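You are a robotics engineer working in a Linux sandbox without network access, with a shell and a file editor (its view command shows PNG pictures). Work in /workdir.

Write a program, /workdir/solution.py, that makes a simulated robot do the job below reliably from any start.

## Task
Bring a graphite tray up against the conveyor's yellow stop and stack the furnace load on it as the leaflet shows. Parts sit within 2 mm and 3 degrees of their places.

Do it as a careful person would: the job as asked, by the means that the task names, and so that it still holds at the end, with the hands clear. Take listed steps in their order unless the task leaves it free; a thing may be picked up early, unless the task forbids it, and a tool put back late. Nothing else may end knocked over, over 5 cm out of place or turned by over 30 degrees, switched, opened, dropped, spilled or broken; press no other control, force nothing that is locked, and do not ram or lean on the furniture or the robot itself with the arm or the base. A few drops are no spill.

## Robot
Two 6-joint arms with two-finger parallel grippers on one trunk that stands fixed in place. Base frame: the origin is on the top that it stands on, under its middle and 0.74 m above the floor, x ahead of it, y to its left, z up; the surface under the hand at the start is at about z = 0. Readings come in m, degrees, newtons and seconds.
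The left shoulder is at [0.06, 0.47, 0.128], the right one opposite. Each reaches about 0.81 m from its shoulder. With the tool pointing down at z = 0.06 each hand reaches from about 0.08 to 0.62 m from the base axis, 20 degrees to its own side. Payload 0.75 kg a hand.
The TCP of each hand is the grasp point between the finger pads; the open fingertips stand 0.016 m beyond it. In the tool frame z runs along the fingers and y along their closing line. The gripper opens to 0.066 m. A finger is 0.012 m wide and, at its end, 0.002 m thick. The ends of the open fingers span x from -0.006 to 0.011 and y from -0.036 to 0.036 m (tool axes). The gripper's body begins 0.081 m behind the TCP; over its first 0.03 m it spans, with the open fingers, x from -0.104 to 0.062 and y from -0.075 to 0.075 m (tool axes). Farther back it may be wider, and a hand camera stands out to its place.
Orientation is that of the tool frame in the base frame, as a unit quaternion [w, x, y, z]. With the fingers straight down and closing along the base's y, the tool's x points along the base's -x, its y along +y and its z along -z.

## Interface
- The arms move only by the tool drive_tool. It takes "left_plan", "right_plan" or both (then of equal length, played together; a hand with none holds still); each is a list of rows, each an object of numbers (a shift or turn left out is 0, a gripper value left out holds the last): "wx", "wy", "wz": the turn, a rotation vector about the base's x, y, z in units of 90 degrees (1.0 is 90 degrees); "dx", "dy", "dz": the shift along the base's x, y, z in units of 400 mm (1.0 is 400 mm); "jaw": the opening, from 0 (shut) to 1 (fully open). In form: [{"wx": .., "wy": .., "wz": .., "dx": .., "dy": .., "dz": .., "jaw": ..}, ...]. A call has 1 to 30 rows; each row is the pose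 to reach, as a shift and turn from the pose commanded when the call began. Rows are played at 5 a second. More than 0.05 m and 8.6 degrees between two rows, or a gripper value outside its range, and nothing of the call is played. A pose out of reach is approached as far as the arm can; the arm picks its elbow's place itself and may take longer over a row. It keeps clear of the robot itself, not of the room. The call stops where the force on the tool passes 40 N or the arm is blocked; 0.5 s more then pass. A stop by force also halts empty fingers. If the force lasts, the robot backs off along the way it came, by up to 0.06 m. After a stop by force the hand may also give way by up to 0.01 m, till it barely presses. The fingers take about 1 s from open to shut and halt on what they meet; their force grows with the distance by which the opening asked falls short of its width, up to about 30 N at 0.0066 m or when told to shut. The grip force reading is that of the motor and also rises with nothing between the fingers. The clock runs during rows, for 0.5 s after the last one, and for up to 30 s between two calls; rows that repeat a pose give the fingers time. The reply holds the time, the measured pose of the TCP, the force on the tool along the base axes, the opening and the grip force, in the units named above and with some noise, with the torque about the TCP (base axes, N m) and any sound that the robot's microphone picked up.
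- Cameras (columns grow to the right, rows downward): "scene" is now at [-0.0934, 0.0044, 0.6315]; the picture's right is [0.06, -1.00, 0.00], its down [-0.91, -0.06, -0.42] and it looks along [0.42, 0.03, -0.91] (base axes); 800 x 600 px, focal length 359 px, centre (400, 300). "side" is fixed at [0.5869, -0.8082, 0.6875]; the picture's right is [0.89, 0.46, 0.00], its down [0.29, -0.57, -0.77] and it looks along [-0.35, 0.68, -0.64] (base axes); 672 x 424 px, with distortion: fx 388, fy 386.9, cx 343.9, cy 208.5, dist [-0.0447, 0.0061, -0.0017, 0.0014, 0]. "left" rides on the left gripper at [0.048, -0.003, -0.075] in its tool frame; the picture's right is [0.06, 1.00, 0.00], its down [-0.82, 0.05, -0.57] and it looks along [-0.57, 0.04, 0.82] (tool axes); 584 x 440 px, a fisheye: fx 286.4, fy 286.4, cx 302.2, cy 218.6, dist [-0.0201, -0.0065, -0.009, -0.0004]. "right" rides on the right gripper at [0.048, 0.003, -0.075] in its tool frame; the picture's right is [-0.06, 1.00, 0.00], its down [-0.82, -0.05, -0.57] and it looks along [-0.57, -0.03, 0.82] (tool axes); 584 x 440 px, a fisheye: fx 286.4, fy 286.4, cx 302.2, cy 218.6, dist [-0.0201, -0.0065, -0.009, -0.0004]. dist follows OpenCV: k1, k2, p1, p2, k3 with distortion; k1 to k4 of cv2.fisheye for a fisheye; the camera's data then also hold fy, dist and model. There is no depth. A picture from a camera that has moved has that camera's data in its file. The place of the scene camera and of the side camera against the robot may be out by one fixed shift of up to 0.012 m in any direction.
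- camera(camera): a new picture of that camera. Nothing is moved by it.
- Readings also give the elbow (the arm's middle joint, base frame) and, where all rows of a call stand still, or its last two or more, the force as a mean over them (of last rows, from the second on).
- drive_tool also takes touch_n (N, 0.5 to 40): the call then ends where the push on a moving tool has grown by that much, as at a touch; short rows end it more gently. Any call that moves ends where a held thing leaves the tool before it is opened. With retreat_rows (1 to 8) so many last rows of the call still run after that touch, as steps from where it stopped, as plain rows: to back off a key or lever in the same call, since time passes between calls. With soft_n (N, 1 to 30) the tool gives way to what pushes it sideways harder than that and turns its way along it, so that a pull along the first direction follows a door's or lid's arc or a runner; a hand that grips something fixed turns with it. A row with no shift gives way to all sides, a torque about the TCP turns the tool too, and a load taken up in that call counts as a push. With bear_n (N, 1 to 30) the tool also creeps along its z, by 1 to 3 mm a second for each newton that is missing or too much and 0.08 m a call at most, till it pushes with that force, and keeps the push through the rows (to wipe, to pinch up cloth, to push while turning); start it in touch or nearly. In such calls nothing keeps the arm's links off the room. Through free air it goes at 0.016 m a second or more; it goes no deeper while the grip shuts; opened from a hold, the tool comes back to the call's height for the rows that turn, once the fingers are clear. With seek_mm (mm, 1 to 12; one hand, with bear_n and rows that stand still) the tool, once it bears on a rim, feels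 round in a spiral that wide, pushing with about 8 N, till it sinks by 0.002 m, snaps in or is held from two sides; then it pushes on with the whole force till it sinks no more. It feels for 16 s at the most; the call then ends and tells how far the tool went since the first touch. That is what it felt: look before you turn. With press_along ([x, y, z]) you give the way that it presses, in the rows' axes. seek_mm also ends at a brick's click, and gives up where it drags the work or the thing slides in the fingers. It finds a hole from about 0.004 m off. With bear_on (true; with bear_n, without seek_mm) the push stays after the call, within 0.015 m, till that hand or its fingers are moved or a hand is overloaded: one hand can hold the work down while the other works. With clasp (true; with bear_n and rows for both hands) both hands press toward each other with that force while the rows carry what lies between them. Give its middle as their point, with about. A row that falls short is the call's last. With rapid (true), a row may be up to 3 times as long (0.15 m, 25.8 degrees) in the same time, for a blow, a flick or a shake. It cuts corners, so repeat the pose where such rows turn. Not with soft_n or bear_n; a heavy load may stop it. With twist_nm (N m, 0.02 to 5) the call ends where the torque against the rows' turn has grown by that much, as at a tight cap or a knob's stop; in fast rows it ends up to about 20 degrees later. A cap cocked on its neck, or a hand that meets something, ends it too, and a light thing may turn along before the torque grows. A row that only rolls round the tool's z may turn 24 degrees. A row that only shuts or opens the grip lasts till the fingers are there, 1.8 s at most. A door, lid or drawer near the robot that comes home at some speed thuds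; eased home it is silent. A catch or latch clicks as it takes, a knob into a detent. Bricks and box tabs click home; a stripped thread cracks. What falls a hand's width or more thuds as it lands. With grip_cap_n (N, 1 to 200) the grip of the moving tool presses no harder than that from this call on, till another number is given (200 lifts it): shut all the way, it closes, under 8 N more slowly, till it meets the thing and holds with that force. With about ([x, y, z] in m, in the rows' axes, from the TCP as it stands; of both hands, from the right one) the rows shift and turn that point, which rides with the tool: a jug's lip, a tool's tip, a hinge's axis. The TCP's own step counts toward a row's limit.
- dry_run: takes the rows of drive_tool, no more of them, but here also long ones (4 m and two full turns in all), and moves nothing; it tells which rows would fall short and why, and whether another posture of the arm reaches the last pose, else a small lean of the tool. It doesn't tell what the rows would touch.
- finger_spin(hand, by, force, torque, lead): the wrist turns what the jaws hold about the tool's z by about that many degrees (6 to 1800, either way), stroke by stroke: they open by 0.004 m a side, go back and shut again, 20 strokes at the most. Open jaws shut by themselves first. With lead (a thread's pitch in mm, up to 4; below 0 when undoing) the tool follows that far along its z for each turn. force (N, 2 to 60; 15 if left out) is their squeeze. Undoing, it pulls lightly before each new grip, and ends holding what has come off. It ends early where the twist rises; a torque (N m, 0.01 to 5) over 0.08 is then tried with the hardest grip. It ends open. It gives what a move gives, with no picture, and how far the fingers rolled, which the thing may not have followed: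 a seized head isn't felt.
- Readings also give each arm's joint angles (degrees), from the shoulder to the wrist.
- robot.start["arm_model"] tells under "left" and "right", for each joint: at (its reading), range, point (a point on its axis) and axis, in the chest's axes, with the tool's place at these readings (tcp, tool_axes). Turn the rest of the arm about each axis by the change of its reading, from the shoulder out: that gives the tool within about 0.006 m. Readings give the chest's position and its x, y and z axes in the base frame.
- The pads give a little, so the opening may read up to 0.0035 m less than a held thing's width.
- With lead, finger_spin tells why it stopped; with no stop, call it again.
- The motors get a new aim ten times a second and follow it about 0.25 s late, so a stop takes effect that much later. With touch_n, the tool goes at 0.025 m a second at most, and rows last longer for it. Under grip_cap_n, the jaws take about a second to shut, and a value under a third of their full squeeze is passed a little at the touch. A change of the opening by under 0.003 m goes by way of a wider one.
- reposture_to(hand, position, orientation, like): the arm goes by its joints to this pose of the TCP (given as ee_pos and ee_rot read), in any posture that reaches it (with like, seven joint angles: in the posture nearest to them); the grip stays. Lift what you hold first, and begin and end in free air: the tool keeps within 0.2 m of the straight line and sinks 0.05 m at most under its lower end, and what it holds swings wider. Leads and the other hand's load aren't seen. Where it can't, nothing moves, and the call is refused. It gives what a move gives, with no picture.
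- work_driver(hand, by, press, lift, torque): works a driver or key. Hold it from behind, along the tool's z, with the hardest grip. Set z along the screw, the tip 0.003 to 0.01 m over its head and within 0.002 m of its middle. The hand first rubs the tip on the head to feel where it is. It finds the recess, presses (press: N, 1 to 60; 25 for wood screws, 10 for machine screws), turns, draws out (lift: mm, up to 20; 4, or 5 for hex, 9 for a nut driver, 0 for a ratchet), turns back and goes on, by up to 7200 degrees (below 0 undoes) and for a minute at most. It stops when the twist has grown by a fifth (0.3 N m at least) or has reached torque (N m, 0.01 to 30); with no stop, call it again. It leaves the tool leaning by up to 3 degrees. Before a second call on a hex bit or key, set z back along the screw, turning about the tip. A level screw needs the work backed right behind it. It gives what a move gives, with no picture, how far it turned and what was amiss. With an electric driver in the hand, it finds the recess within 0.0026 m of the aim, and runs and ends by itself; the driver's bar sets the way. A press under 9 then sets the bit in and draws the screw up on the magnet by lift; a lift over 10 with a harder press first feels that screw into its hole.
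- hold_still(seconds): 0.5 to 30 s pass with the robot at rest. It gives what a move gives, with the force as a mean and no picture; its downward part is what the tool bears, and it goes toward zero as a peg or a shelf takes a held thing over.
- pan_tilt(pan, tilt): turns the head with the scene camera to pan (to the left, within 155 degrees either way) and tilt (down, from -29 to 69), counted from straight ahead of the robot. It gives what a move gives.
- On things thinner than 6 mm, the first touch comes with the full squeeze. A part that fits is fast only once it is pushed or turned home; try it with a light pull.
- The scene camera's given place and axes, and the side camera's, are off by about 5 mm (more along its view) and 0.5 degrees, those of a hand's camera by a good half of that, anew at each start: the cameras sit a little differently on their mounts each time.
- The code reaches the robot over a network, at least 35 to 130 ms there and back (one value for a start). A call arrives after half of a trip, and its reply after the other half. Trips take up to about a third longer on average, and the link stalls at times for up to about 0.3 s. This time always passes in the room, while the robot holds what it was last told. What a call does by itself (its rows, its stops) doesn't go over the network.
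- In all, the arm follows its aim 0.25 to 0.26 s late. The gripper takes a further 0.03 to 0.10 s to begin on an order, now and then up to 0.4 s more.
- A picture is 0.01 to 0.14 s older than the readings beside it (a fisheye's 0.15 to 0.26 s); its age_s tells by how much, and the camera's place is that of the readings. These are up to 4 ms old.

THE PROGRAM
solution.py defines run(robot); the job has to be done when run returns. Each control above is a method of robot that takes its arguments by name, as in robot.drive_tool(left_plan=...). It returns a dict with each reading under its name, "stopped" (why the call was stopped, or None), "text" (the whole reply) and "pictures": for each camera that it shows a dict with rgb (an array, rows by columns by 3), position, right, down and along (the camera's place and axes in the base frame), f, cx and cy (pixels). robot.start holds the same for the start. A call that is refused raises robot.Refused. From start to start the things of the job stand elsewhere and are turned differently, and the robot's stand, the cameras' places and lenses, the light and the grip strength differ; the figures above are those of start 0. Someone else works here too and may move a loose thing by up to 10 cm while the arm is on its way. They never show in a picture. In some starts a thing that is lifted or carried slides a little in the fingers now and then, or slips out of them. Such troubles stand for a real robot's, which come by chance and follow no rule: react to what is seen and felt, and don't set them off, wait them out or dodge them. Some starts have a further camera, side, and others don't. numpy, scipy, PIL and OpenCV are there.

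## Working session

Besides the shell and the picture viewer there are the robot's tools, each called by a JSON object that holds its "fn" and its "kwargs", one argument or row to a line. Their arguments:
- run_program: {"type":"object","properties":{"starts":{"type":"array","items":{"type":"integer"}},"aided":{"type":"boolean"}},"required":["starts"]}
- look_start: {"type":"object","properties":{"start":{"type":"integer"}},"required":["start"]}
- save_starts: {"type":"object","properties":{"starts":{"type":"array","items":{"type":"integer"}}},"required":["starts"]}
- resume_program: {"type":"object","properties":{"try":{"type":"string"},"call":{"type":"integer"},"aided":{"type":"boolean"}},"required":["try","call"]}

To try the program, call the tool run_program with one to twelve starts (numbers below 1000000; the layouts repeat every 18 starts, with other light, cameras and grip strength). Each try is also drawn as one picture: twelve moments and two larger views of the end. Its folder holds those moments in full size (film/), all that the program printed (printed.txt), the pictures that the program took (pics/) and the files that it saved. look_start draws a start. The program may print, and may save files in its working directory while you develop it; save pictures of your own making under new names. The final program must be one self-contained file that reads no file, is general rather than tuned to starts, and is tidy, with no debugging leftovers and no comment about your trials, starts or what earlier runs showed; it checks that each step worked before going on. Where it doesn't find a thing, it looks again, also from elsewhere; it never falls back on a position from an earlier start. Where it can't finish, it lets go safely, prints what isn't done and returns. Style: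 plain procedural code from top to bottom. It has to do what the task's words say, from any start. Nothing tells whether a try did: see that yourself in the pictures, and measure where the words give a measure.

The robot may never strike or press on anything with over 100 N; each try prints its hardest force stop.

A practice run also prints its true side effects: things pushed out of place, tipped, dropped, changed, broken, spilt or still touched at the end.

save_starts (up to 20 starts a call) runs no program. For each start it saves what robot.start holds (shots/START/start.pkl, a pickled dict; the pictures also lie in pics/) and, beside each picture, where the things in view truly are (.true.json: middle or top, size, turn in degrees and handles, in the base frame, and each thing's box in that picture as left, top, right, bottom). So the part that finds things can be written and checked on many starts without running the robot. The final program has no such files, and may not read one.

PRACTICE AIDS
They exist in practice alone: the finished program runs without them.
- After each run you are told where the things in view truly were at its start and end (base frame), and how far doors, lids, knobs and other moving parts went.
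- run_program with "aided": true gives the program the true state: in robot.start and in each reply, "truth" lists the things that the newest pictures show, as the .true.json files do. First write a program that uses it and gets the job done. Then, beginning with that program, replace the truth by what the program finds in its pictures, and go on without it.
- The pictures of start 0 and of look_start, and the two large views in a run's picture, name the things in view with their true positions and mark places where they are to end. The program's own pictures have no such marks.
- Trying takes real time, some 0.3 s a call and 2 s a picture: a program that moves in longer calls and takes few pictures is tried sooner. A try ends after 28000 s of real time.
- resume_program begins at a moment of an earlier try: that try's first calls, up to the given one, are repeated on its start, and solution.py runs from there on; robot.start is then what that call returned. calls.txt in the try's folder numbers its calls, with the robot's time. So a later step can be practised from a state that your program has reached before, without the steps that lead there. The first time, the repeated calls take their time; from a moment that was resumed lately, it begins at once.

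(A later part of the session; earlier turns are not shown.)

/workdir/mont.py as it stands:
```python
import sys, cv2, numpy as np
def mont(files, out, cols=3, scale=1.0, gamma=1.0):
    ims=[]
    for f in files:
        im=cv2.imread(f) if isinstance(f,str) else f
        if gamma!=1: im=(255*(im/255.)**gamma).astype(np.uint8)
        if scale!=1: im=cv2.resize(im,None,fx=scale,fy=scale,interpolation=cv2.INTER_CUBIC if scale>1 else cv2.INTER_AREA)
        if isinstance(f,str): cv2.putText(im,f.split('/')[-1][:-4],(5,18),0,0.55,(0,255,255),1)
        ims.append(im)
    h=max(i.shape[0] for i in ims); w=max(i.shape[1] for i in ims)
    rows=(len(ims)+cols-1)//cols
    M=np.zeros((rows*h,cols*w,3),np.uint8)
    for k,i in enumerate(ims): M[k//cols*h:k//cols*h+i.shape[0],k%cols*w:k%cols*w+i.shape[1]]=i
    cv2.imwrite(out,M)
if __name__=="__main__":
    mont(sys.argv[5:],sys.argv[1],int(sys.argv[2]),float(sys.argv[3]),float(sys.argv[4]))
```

View /workdir/tmp/a.png

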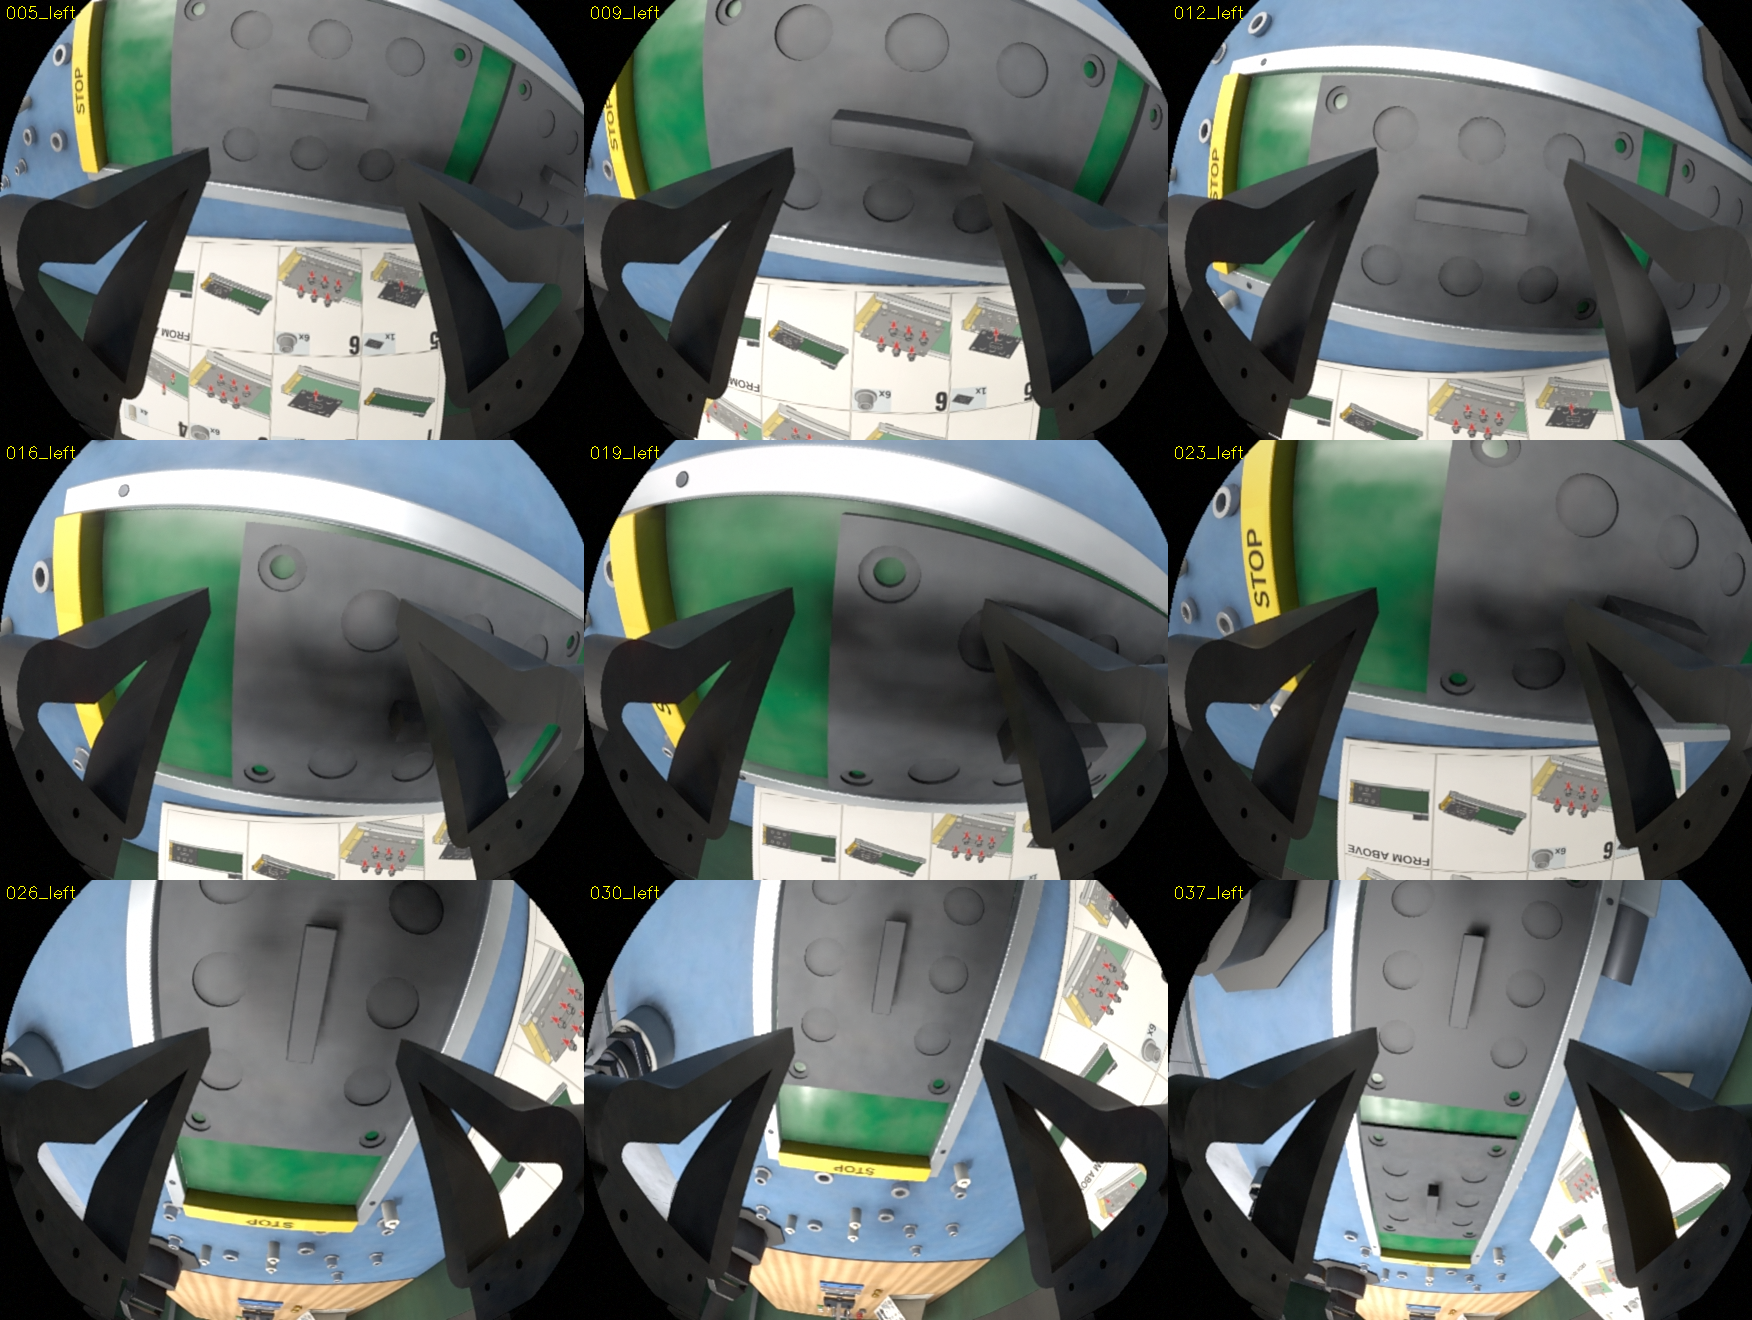

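View /workdir/tmp/b.png

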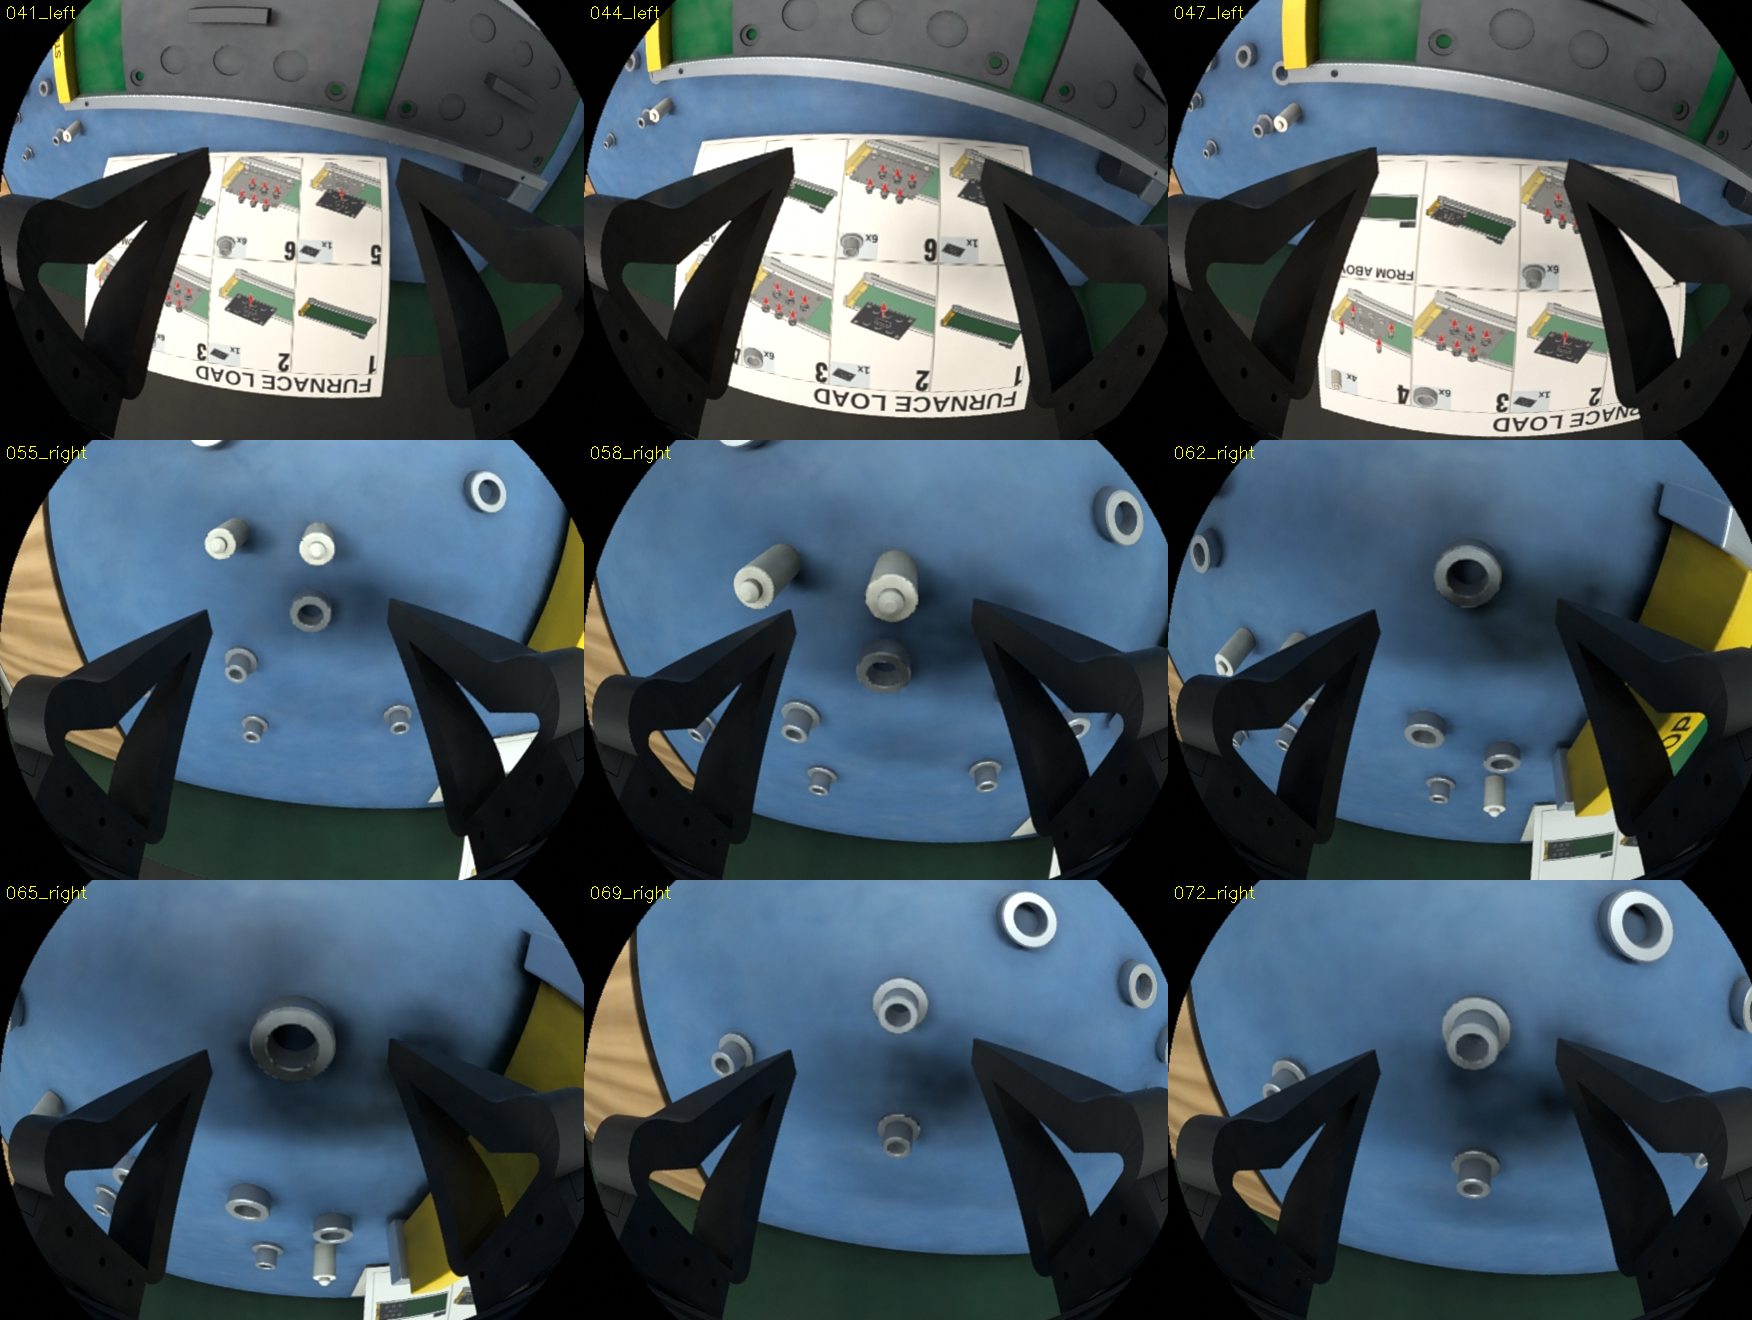

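```bash
cd /workdir; python3 -c "
import cv2, numpy as np
from mont import mont
P='runs/003_start0/pics/'
def c(f,x,y,w=140,s=5,g=0.7):
    im=cv2.imread(P+f+'.png')[max(0,y-w//2):y+w//2,x-w//2:x+w//2]
    im=(255*(im/255.)**g).astype(np.uint8)
    return cv2.resize(im,None,fx=s*140/w*0.8,fy=s*140/w*0.8,interpolation=cv2.INTER_CUBIC)
mont([c('019_left',300,125),c('016_left',365,180),c('009_left',305,200),c('058_right',308,150,100),c('065_right',292,160,110),c('072_right',308,155,100)],'tmp/a.png',3)
"
```

```text
(no output)
```

View /workdir/tmp/a.png

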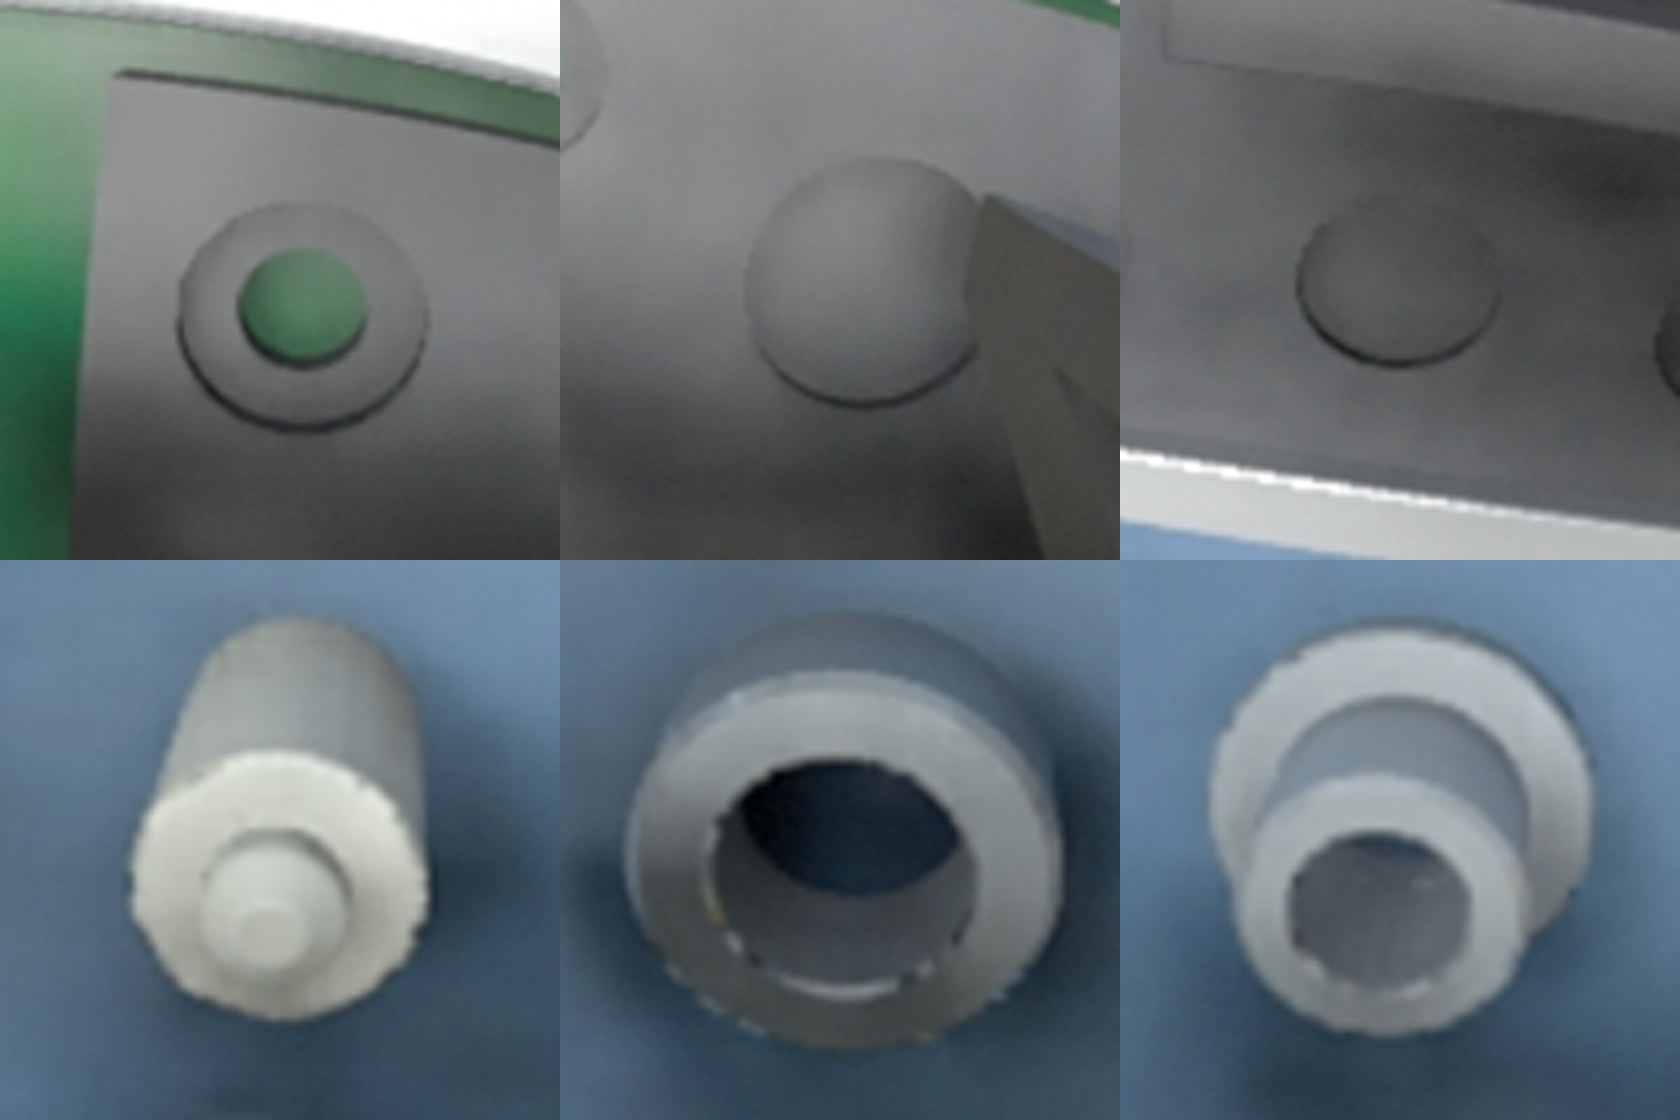

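```bash
cd /workdir; cat > geo.py <<'EOF'
import numpy as np, cv2, json, pickle
from scipy.spatial.transform import Rotation as Rot
from scipy.optimize import least_squares
def T_of(R,p):
    T=np.eye(4); T[:3,:3]=R; T[:3,3]=p; return T
def inv(T):
    return T_of(T[:3,:3].T,-T[:3,:3].T@T[:3,3])
def exp6(v):
    return T_of(Rot.from_rotvec(v[3:]).as_matrix(),v[:3])
def log6(T):
    return np.r_[T[:3,3],Rot.from_matrix(T[:3,:3]).as_rotvec()]
def app(T,P): return np.asarray(P,float)@T[:3,:3].T+T[:3,3]
def camT(p):
    R=np.array([p['right'],p['down'],p['along']],float).T
    U,_,V=np.linalg.svd(R)
    return T_of(U@V,np.array(p['position'],float))
def proj(p,P):
    x,y,z=P[...,0],P[...,1],P[...,2]
    if p.get('model')=='fisheye':
        r=np.hypot(x,y)+1e-12; th=np.arctan2(r,z); k=p['dist']; t2=th*th
        s=th*(1+t2*(k[0]+t2*(k[1]+t2*(k[2]+t2*k[3]))))/r
        return np.stack([p['f']*x*s+p['cx'],p.get('fy',p['f'])*y*s+p['cy']],-1)
    a,b=x/z,y/z
    if p.get('dist') is not None:
        k1,k2,p1,p2,k3=p['dist']; r2=a*a+b*b; g=1+r2*(k1+r2*(k2+r2*k3))
        a,b=a*g+2*p1*a*b+p2*(r2+2*a*a),b*g+p1*(r2+2*b*b)+2*p2*a*b
    return np.stack([p['f']*a+p['cx'],p.get('fy',p['f'])*b+p['cy']],-1)
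def ray(p,uv):
    uv=np.asarray(uv,float)
    a=(uv[...,0]-p['cx'])/p['f']; b=(uv[...,1]-p['cy'])/p.get('fy',p['f'])
    if p.get('model')=='fisheye':
        d=np.hypot(a,b)+1e-12; th=d.copy(); k=p['dist']
        for _ in range(10):
            t2=th*th; th=d/(1+t2*(k[0]+t2*(k[1]+t2*(k[2]+t2*k[3]))))
        return np.stack([a/d*np.sin(th),b/d*np.sin(th),np.cos(th)],-1)
    v=np.stack([a,b,np.ones_like(a)],-1); return v/np.linalg.norm(v,axis=-1,keepdims=True)
def load(path):
    p=json.load(open(path+'.json')); p['rgb']=cv2.imread(path+'.png')[...,::-1].copy(); return p
def ortho(p,T,xr,yr,z,res):
    xs=np.arange(xr[0],xr[1],res); ys=np.arange(yr[0],yr[1],res)
    X,Y=np.meshgrid(xs,ys,indexing='ij')
    uv=proj(p,app(inv(T),np.stack([X,Y,np.full_like(X,z)],-1))).astype(np.float32)
    return cv2.remap(p['rgb'],uv[...,0],uv[...,1],cv2.INTER_CUBIC)
EOF
cat > tmp/ba0.py <<'EOF'
import sys; sys.path.insert(0,'.')
from geo import *
P='runs/003_start0/pics/'
# tray frame: x across (base x), y along (base y), top z=0
obs={'005':{'h-+':(460,54),'p--':(251,30),'p-0':(330,38),'p-+':(405,56),'p+-':(241,144),'p+0':(309,153),'p++':(376,164)},
'012':{'h--':(170,100),'h-+':(453,146),'h++':(415,306),'p--':(228,128),'p-0':(313,139),'p+-':(213,264),'p+0':(292,276),'p++':(370,284)},
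'030':{'h--':(215,189),'h+-':(354,204),'p--':(235,145),'p-0':(240,78),'p+-':(348,159),'p+0':(364,94),'p++':(380,26)},
'016':{'h--':(282,127),'h+-':(260,333),'p--':(373,181),'p+-':(332,324),'h-+':(571,200)},
}
def pt(k,g):
    s={'-':-1,'0':0,'+':1}
    return [s[k[1]]*g[0],s[k[2]]*g[1],0] if k[0]=='h' else [s[k[1]]*g[2],s[k[2]]*g[3],0]
Tt=T_of(np.eye(3),[0.3,0.115,0.052])
pics={k:load(P+k+'_left') for k in obs}
def res(x):
    g=[x[0],0.105,x[1],x[2]]; out=[]
    for i,(k,o) in enumerate(obs.items()):
        T=camT(pics[k])@exp6(x[3+6*i:9+6*i])
        out.append((proj(pics[k],app(inv(T)@Tt,[pt(n,g) for n in o]))-np.array(list(o.values()))).ravel())
    return np.concatenate(out)
r=least_squares(res,np.r_[0.07,0.04,0.06,np.zeros(6*len(obs))])
print(r.x[:3],np.round(r.fun,1))
for i,k in enumerate(obs):
    d=r.x[3+6*i:9+6*i]; print(k,np.round(d[:3]*1000,1),np.round(np.degrees(d[3:]),2))
i=1;k='012'
T=camT(pics[k])@exp6(r.x[3+6*i:9+6*i])
o=ortho(pics[k],T,(0.17,0.43),(-0.15,0.3),0.052,0.0003)
cv2.imwrite('tmp/a.png',o[...,::-1])
EOF
python3 tmp/ba0.py
```

```text
[0.06657059 0.04881125 0.05898558] [-0.1  0.2 -0.2 -0.5 -0.3  0.4 -0.1  0.  -0.  -0.1  0.5 -0.2  0.2  0.2
  0.4 -0.5 -0.2 -0.6 -0.   0.6 -1.   0.2  0.6  0.4  0.3  0.2  0.5 -0.3
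 -0.6 -0.1 -0.  -0.1  0.2 -0.2  0.1  0.4 -0.1 -0.6 -0.  -0.1  0.   0.7
 -0.2 -0.1 -0.6  0.6 -0.1  0.6  0.4 -1.1  0.4 -0.7 -0.2  0.8]
005 [-8.4 -2.8 -1.4] [-2.08  1.11 -5.15]
012 [-8.9 -4.8  3.6] [-2.24  2.   -5.03]
030 [-11.9   2.2   4.1] [-3.16  4.41 -3.06]
016 [-10.1  -5.6   2.3] [-1.46  1.7  -4.74]
```

View /workdir/tmp/a.png

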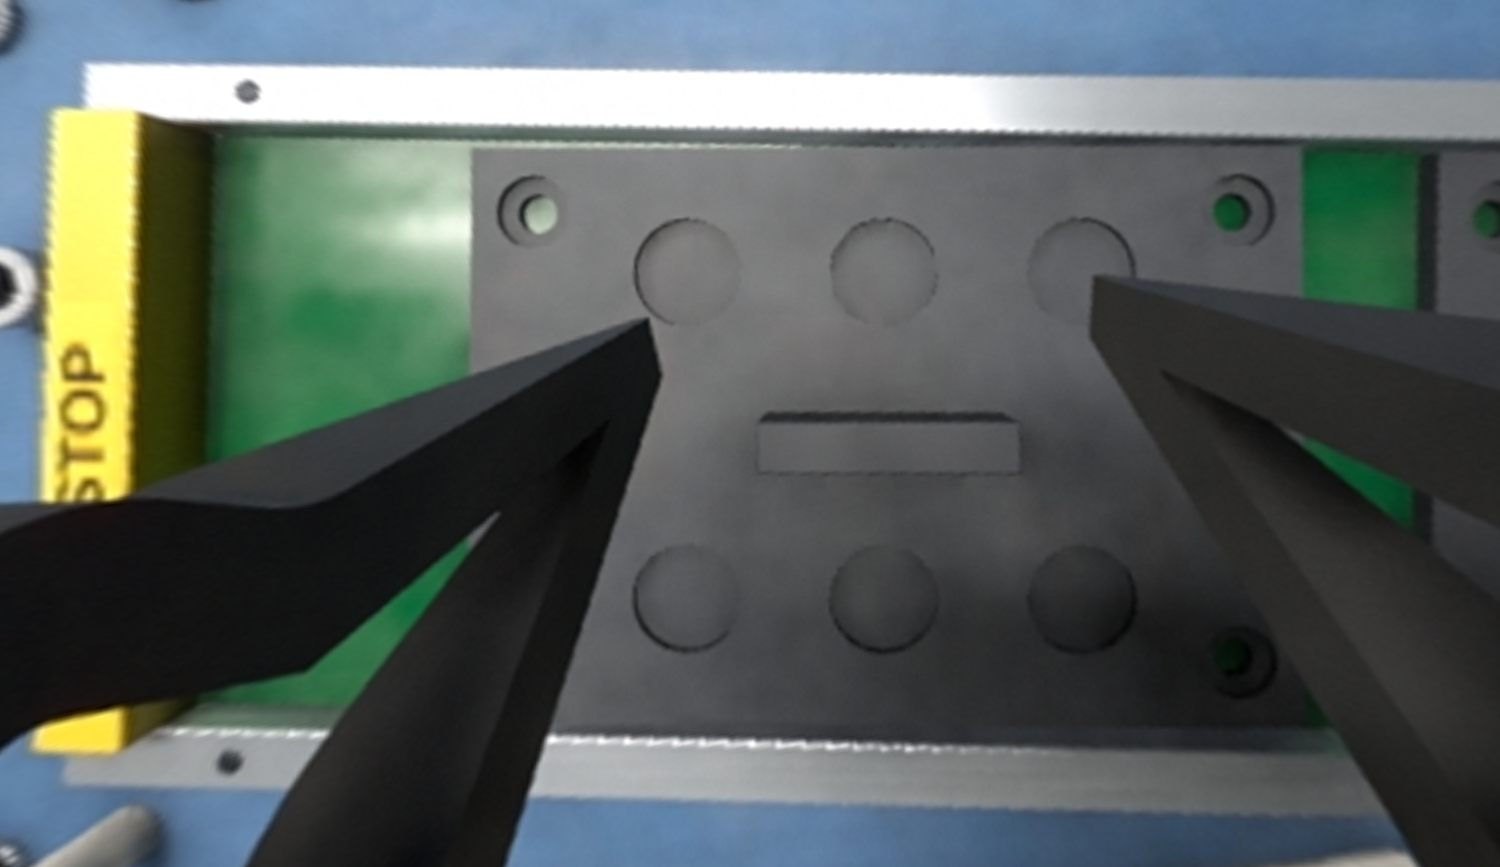

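```bash
cd /workdir; cat > devlib.py <<'EOF'
import numpy as np, os, sys, pickle, time
from scipy.spatial.transform import Rotation as Rot
def pose(r, h):
    q = r[h + "_ee_rot"]
    return np.array(r[h + "_ee_pos"], float), Rot.from_quat([q[1], q[2], q[3], q[0]])
def down(yaw=0, tilt=0, roll=0):
    return Rot.from_euler("z", yaw, degrees=True) * Rot.from_euler("y", 180 - tilt, degrees=True)* Rot.from_euler("x", roll, degrees=True)
class Dev:
    def __init__(s, robot):
        s.robot=robot; s.r=robot.start; s.log=[]; s.cmd={h:pose(s.r,h) for h in ("left","right")}
        s.log.append(dict(kind='start',r={k:v for k,v in s.r.items() if k!='pictures'}))
    def rel(s,h,d,w=(0,0,0),jaw=None,hold=1,step=0.03,tag=None,**kw):
        d=np.array(d,float); w=np.array(w,float)
        n = int(max(1, np.ceil(np.linalg.norm(d) / step), np.ceil(np.linalg.norm(w) / 7)))
        rows = []
        for i in list(range(1, n + 1)) + [n] * hold:
            f = i / n
            row = dict(zip(("dx", "dy", "dz", "wx", "wy", "wz"), map(float, np.r_[d * f / 0.4, w * f / 90])))
            if jaw is not None: row["jaw"] = jaw
            rows.append(row)
        s.r = r = s.robot.drive_tool(**{h + "_plan": rows}, **kw)
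        p,R=s.cmd[h]; s.cmd[h]=(p+d,Rot.from_rotvec(w,degrees=True)*R)
        s.log.append(dict(kind='move',h=h,tag=tag,cmd=(s.cmd[h][0],s.cmd[h][1].as_matrix()),r=r,kw=kw))
        return r
    def go(s,h,p,R,**kw):
        p0,R0=pose(s.r,h)
        return s.rel(h,np.array(p)-p0,(R*R0.inv()).as_rotvec(degrees=True),**kw)
    def goc(s,h,p,R,**kw):
        p0,R0=s.cmd[h]
        return s.rel(h,np.array(p)-p0,(R*R0.inv()).as_rotvec(degrees=True),**kw)
    def pic(s,c,tag=None):
        r=s.robot.camera(camera=c)
        s.log.append(dict(kind='pic',h=c,tag=tag,pic=r['pictures'][c],r={k:v for k,v in s.r.items() if k!='pictures'},truth=r.get('truth')))
        return r['pictures'][c]
    def save(s): pickle.dump(s.log,open('log.pkl','wb'))
EOF
cat > solution.py <<'EOF'
import sys; sys.path.insert(0,'/workdir')
from devlib import *
def run(robot):
    t0=time.time()
    D=Dev(robot)
    D.go('right',[0.3,-0.4,0.25],down())
    D.go('left',[0.38,0.15,0.22],down(0,15),hold=2)
    for j in (1,0.75,0.5,0.25,0):
        D.rel('left',[0,0,0],jaw=j,hold=4); D.pic('left',('jaw',j))
    D.rel('left',[0,0,0],jaw=1,hold=4)
    D.go('left',[0.28,0.1,0.14],down(0,-10),hold=2)
    for ax in range(3):
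        for sgn in (1,-1):
            for k in range(12):
                d=np.zeros(3); d[ax]=sgn*0.001
                D.rel('left',d,hold=1,tag=('step',ax,sgn,k))
            D.pic('left',('step',ax,sgn))
    for k in range(4):
        D.rel('left',[0,0,0],hold=4,tag=('null',k))
    print(time.time()-t0)
    for p,yaw,tilt in [([0.27,0.2,0.15],0,-20),([0.27,0.3,0.15],0,-20),([0.27,0.42,0.15],0,-20),([0.27,0.42,0.15],-60,-20),([0.3,0.5,0.15],-90,-20),([0.3,0.3,0.25],-90,-20),([0.3,0.1,0.15],-90,-20),([0.3,0.0,0.15],-90,0),([0.3,0.0,0.13],-45,0),([0.25,-0.03,0.13],0,0),([0.15,0.0,0.13],-20,0),([0.15,0.1,0.08],-20,0),([0.3,0.1,0.15],45,0),([0.3,0.2,0.15],80,0)]:
        D.go('left',p,down(yaw,tilt),hold=3); D.pic('left','view')
    D.go('left',[0.3,0.4,0.25],down())
    for p,yaw,tilt in [([0.3,-0.2,0.15],60,10),([0.3,-0.1,0.15],90,0),([0.3,-0.0,0.15],90,0),([0.3,-0.02,0.13],45,0),([0.25,0.0,0.13],0,0),([0.27,-0.05,0.2],0,-20),([0.15,0.0,0.13],20,0),([0.15,-0.12,0.07],45,20),([0.15,-0.12,0.15],45,20),([0.42,-0.2,0.15],120,10)]:
        D.go('right',p,down(yaw,tilt),hold=3); D.pic('right','view')
    D.save()
    print(time.time()-t0)
EOF
```

```text
(no output)
```

{"fn": "run_program", "kwargs": {
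  "starts": [0,2,7],
  "aided": true
}}

```text
start 0: the program ran to its end; ended at 155 s after 145 calls; force stops 0; side effects: none; picture: runs/004_start0/film.png
truly, at the start (base frame, m): pocketed graphite tray middle [0.3, 0.115, 0.06], turned -89.0 degrees; pocketed graphite tray middle [0.3, 0.398, 0.06], turned -91.0 degrees; thick iron ring middle [0.259, -0.205, 0.007], turned -65.0 degrees; flanged iron bush middle [0.482, -0.214, 0.011], turned -36.0 degrees; thick iron ring middle [0.132, -0.152, 0.007], turned 174.0 degrees; flanged iron bush middle [0.133, -0.36, 0.011], turned 28.0 degrees; thick iron ring middle [0.241, -0.386, 0.007], turned -3.0 degrees; flanged iron bush middle [0.524, -0.361, 0.011], turned 65.0 degrees; thick iron ring middle [0.382, -0.226, 0.007], turned 37.0 degrees; flanged iron bush middle [0.475, -0.48, 0.011], turned -104.0 degrees; thick iron ring middle [0.411, -0.164, 0.007], turned 154.0 degrees; flanged iron bush middle [0.156, -0.229, 0.011], turned -54.0 degrees; thick iron ring middle [0.374, -0.313, 0.007], turned 77.0 degrees; flanged iron bush middle [0.434, -0.37, 0.011], turned -7.0 degrees; ceramic post middle [0.318, -0.312, 0.02], turned -16.0 degrees; ceramic post middle [0.318, -0.37, 0.02], turned -54.0 degrees
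truly, at the end (base frame, m): pocketed graphite tray middle [0.3, 0.115, 0.06], turned -89.0 degrees; pocketed graphite tray middle [0.3, 0.398, 0.06], turned -91.0 degrees; thick iron ring middle [0.259, -0.205, 0.007], turned -65.0 degrees; flanged iron bush middle [0.482, -0.214, 0.011], turned -36.0 degrees; thick iron ring middle [0.132, -0.152, 0.007], turned 174.0 degrees; flanged iron bush middle [0.133, -0.36, 0.011], turned 28.0 degrees; thick iron ring middle [0.241, -0.386, 0.007], turned -3.0 degrees; flanged iron bush middle [0.524, -0.361, 0.011], turned 65.0 degrees; thick iron ring middle [0.382, -0.226, 0.007], turned 37.0 degrees; flanged iron bush middle [0.475, -0.48, 0.011], turned -104.0 degrees; thick iron ring middle [0.411, -0.164, 0.007], turned 154.0 degrees; flanged iron bush middle [0.156, -0.229, 0.011], turned -54.0 degrees; thick iron ring middle [0.374, -0.313, 0.007], turned 77.0 degrees; flanged iron bush middle [0.434, -0.37, 0.011], turned -7.0 degrees; ceramic post middle [0.318, -0.312, 0.02], turned -16.0 degrees; ceramic post middle [0.318, -0.37, 0.02], turned -54.0 degrees
114.66422176361084
213.05109477043152

start 2: the program ran to its end; ended at 164 s after 145 calls; force stops 0; side effects: none; picture: runs/004_start2/film.png
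truly, at the start (base frame, m): pocketed graphite tray middle [0.3, 0.115, 0.06], turned -89.0 degrees; pocketed graphite tray middle [0.3, 0.398, 0.06], turned -91.0 degrees; thick iron ring middle [0.164, -0.165, 0.007], turned -174.0 degrees; flanged iron bush middle [0.571, -0.225, 0.011], turned -143.0 degrees; thick iron ring middle [0.127, -0.242, 0.007], turned -179.0 degrees; flanged iron bush middle [0.292, -0.408, 0.011], turned 163.0 degrees; thick iron ring middle [0.26, -0.287, 0.007], turned -168.0 degrees; flanged iron bush middle [0.521, -0.304, 0.011], turned 30.0 degrees; thick iron ring middle [0.387, -0.189, 0.007], turned -68.0 degrees; flanged iron bush middle [0.349, -0.49, 0.011], turned -112.0 degrees; thick iron ring middle [0.295, -0.159, 0.007], turned -37.0 degrees; flanged iron bush middle [0.548, -0.125, 0.011], turned -28.0 degrees; thick iron ring middle [0.466, -0.341, 0.007], turned 75.0 degrees; flanged iron bush middle [0.094, -0.145, 0.011], turned 109.0 degrees; ceramic post middle [0.245, -0.129, 0.02], turned -69.0 degrees; ceramic post middle [0.392, -0.138, 0.02], turned 55.0 degrees
truly, at the end (base frame, m): pocketed graphite tray middle [0.3, 0.115, 0.06], turned -89.0 degrees; pocketed graphite tray middle [0.3, 0.398, 0.06], turned -91.0 degrees; thick iron ring middle [0.164, -0.165, 0.007], turned -174.0 degrees; flanged iron bush middle [0.571, -0.225, 0.011], turned -143.0 degrees; thick iron ring middle [0.127, -0.242, 0.007], turned -179.0 degrees; flanged iron bush middle [0.292, -0.408, 0.011], turned 163.0 degrees; thick iron ring middle [0.26, -0.287, 0.007], turned -168.0 degrees; flanged iron bush middle [0.521, -0.304, 0.011], turned 30.0 degrees; thick iron ring middle [0.387, -0.189, 0.007], turned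 -68.0 degrees; flanged iron bush middle [0.349, -0.49, 0.011], turned -112.0 degrees; thick iron ring middle [0.295, -0.159, 0.007], turned -37.0 degrees; flanged iron bush middle [0.548, -0.125, 0.011], turned -28.0 degrees; thick iron ring middle [0.466, -0.341, 0.007], turned 75.0 degrees; flanged iron bush middle [0.094, -0.145, 0.011], turned 109.0 degrees; ceramic post middle [0.245, -0.129, 0.02], turned -69.0 degrees; ceramic post middle [0.392, -0.138, 0.02], turned 55.0 degrees
117.30925011634827
215.88847994804382

start 7: the program ran to its end; ended at 160 s after 145 calls; force stops 0; side effects: none; picture: runs/004_start7/film.png
truly, at the start (base frame, m): pocketed graphite tray middle [0.3, 0.115, 0.06], turned -89.0 degrees; pocketed graphite tray middle [0.3, 0.398, 0.06], turned -91.0 degrees; thick iron ring middle [0.075, -0.187, 0.007], turned -10.0 degrees; flanged iron bush middle [0.577, -0.31, 0.011], turned 161.0 degrees; thick iron ring middle [0.151, -0.224, 0.007], turned 161.0 degrees; flanged iron bush middle [0.177, -0.157, 0.011], turned -132.0 degrees; thick iron ring middle [0.047, -0.323, 0.007], turned -81.0 degrees; flanged iron bush middle [0.489, -0.445, 0.011], turned -147.0 degrees; thick iron ring middle [0.213, -0.233, 0.007], turned 144.0 degrees; flanged iron bush middle [0.238, -0.328, 0.011], turned -125.0 degrees; thick iron ring middle [0.411, -0.261, 0.007], turned 172.0 degrees; flanged iron bush middle [0.529, -0.179, 0.011], turned 40.0 degrees; thick iron ring middle [0.157, -0.371, 0.007], turned 103.0 degrees; flanged iron bush middle [0.496, -0.337, 0.011], turned -114.0 degrees; ceramic post middle [0.532, -0.101, 0.02], turned 149.0 degrees; ceramic post middle [0.369, -0.146, 0.02],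 turned 104.0 degrees
truly, at the end (base frame, m): pocketed graphite tray middle [0.3, 0.115, 0.06], turned -89.0 degrees; pocketed graphite tray middle [0.3, 0.398, 0.06], turned -91.0 degrees; thick iron ring middle [0.075, -0.187, 0.007], turned -10.0 degrees; flanged iron bush middle [0.577, -0.31, 0.011], turned 161.0 degrees; thick iron ring middle [0.151, -0.224, 0.007], turned 161.0 degrees; flanged iron bush middle [0.177, -0.157, 0.011], turned -132.0 degrees; thick iron ring middle [0.047, -0.323, 0.007], turned -81.0 degrees; flanged iron bush middle [0.489, -0.445, 0.011], turned -147.0 degrees; thick iron ring middle [0.213, -0.233, 0.007], turned 144.0 degrees; flanged iron bush middle [0.238, -0.328, 0.011], turned -125.0 degrees; thick iron ring middle [0.411, -0.261, 0.007], turned 172.0 degrees; flanged iron bush middle [0.529, -0.179, 0.011], turned 40.0 degrees; thick iron ring middle [0.157, -0.371, 0.007], turned 103.0 degrees; flanged iron bush middle [0.496, -0.337, 0.011], turned -114.0 degrees; ceramic post middle [0.532, -0.101, 0.02], turned 149.0 degrees; ceramic post middle [0.369, -0.146, 0.02], turned 104.0 degrees
113.65091061592102
210.4484510421753
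```

```bash
cd /workdir; ls runs
```

```text
002_start8
003_start0
004_start0
004_start2
004_start7
```

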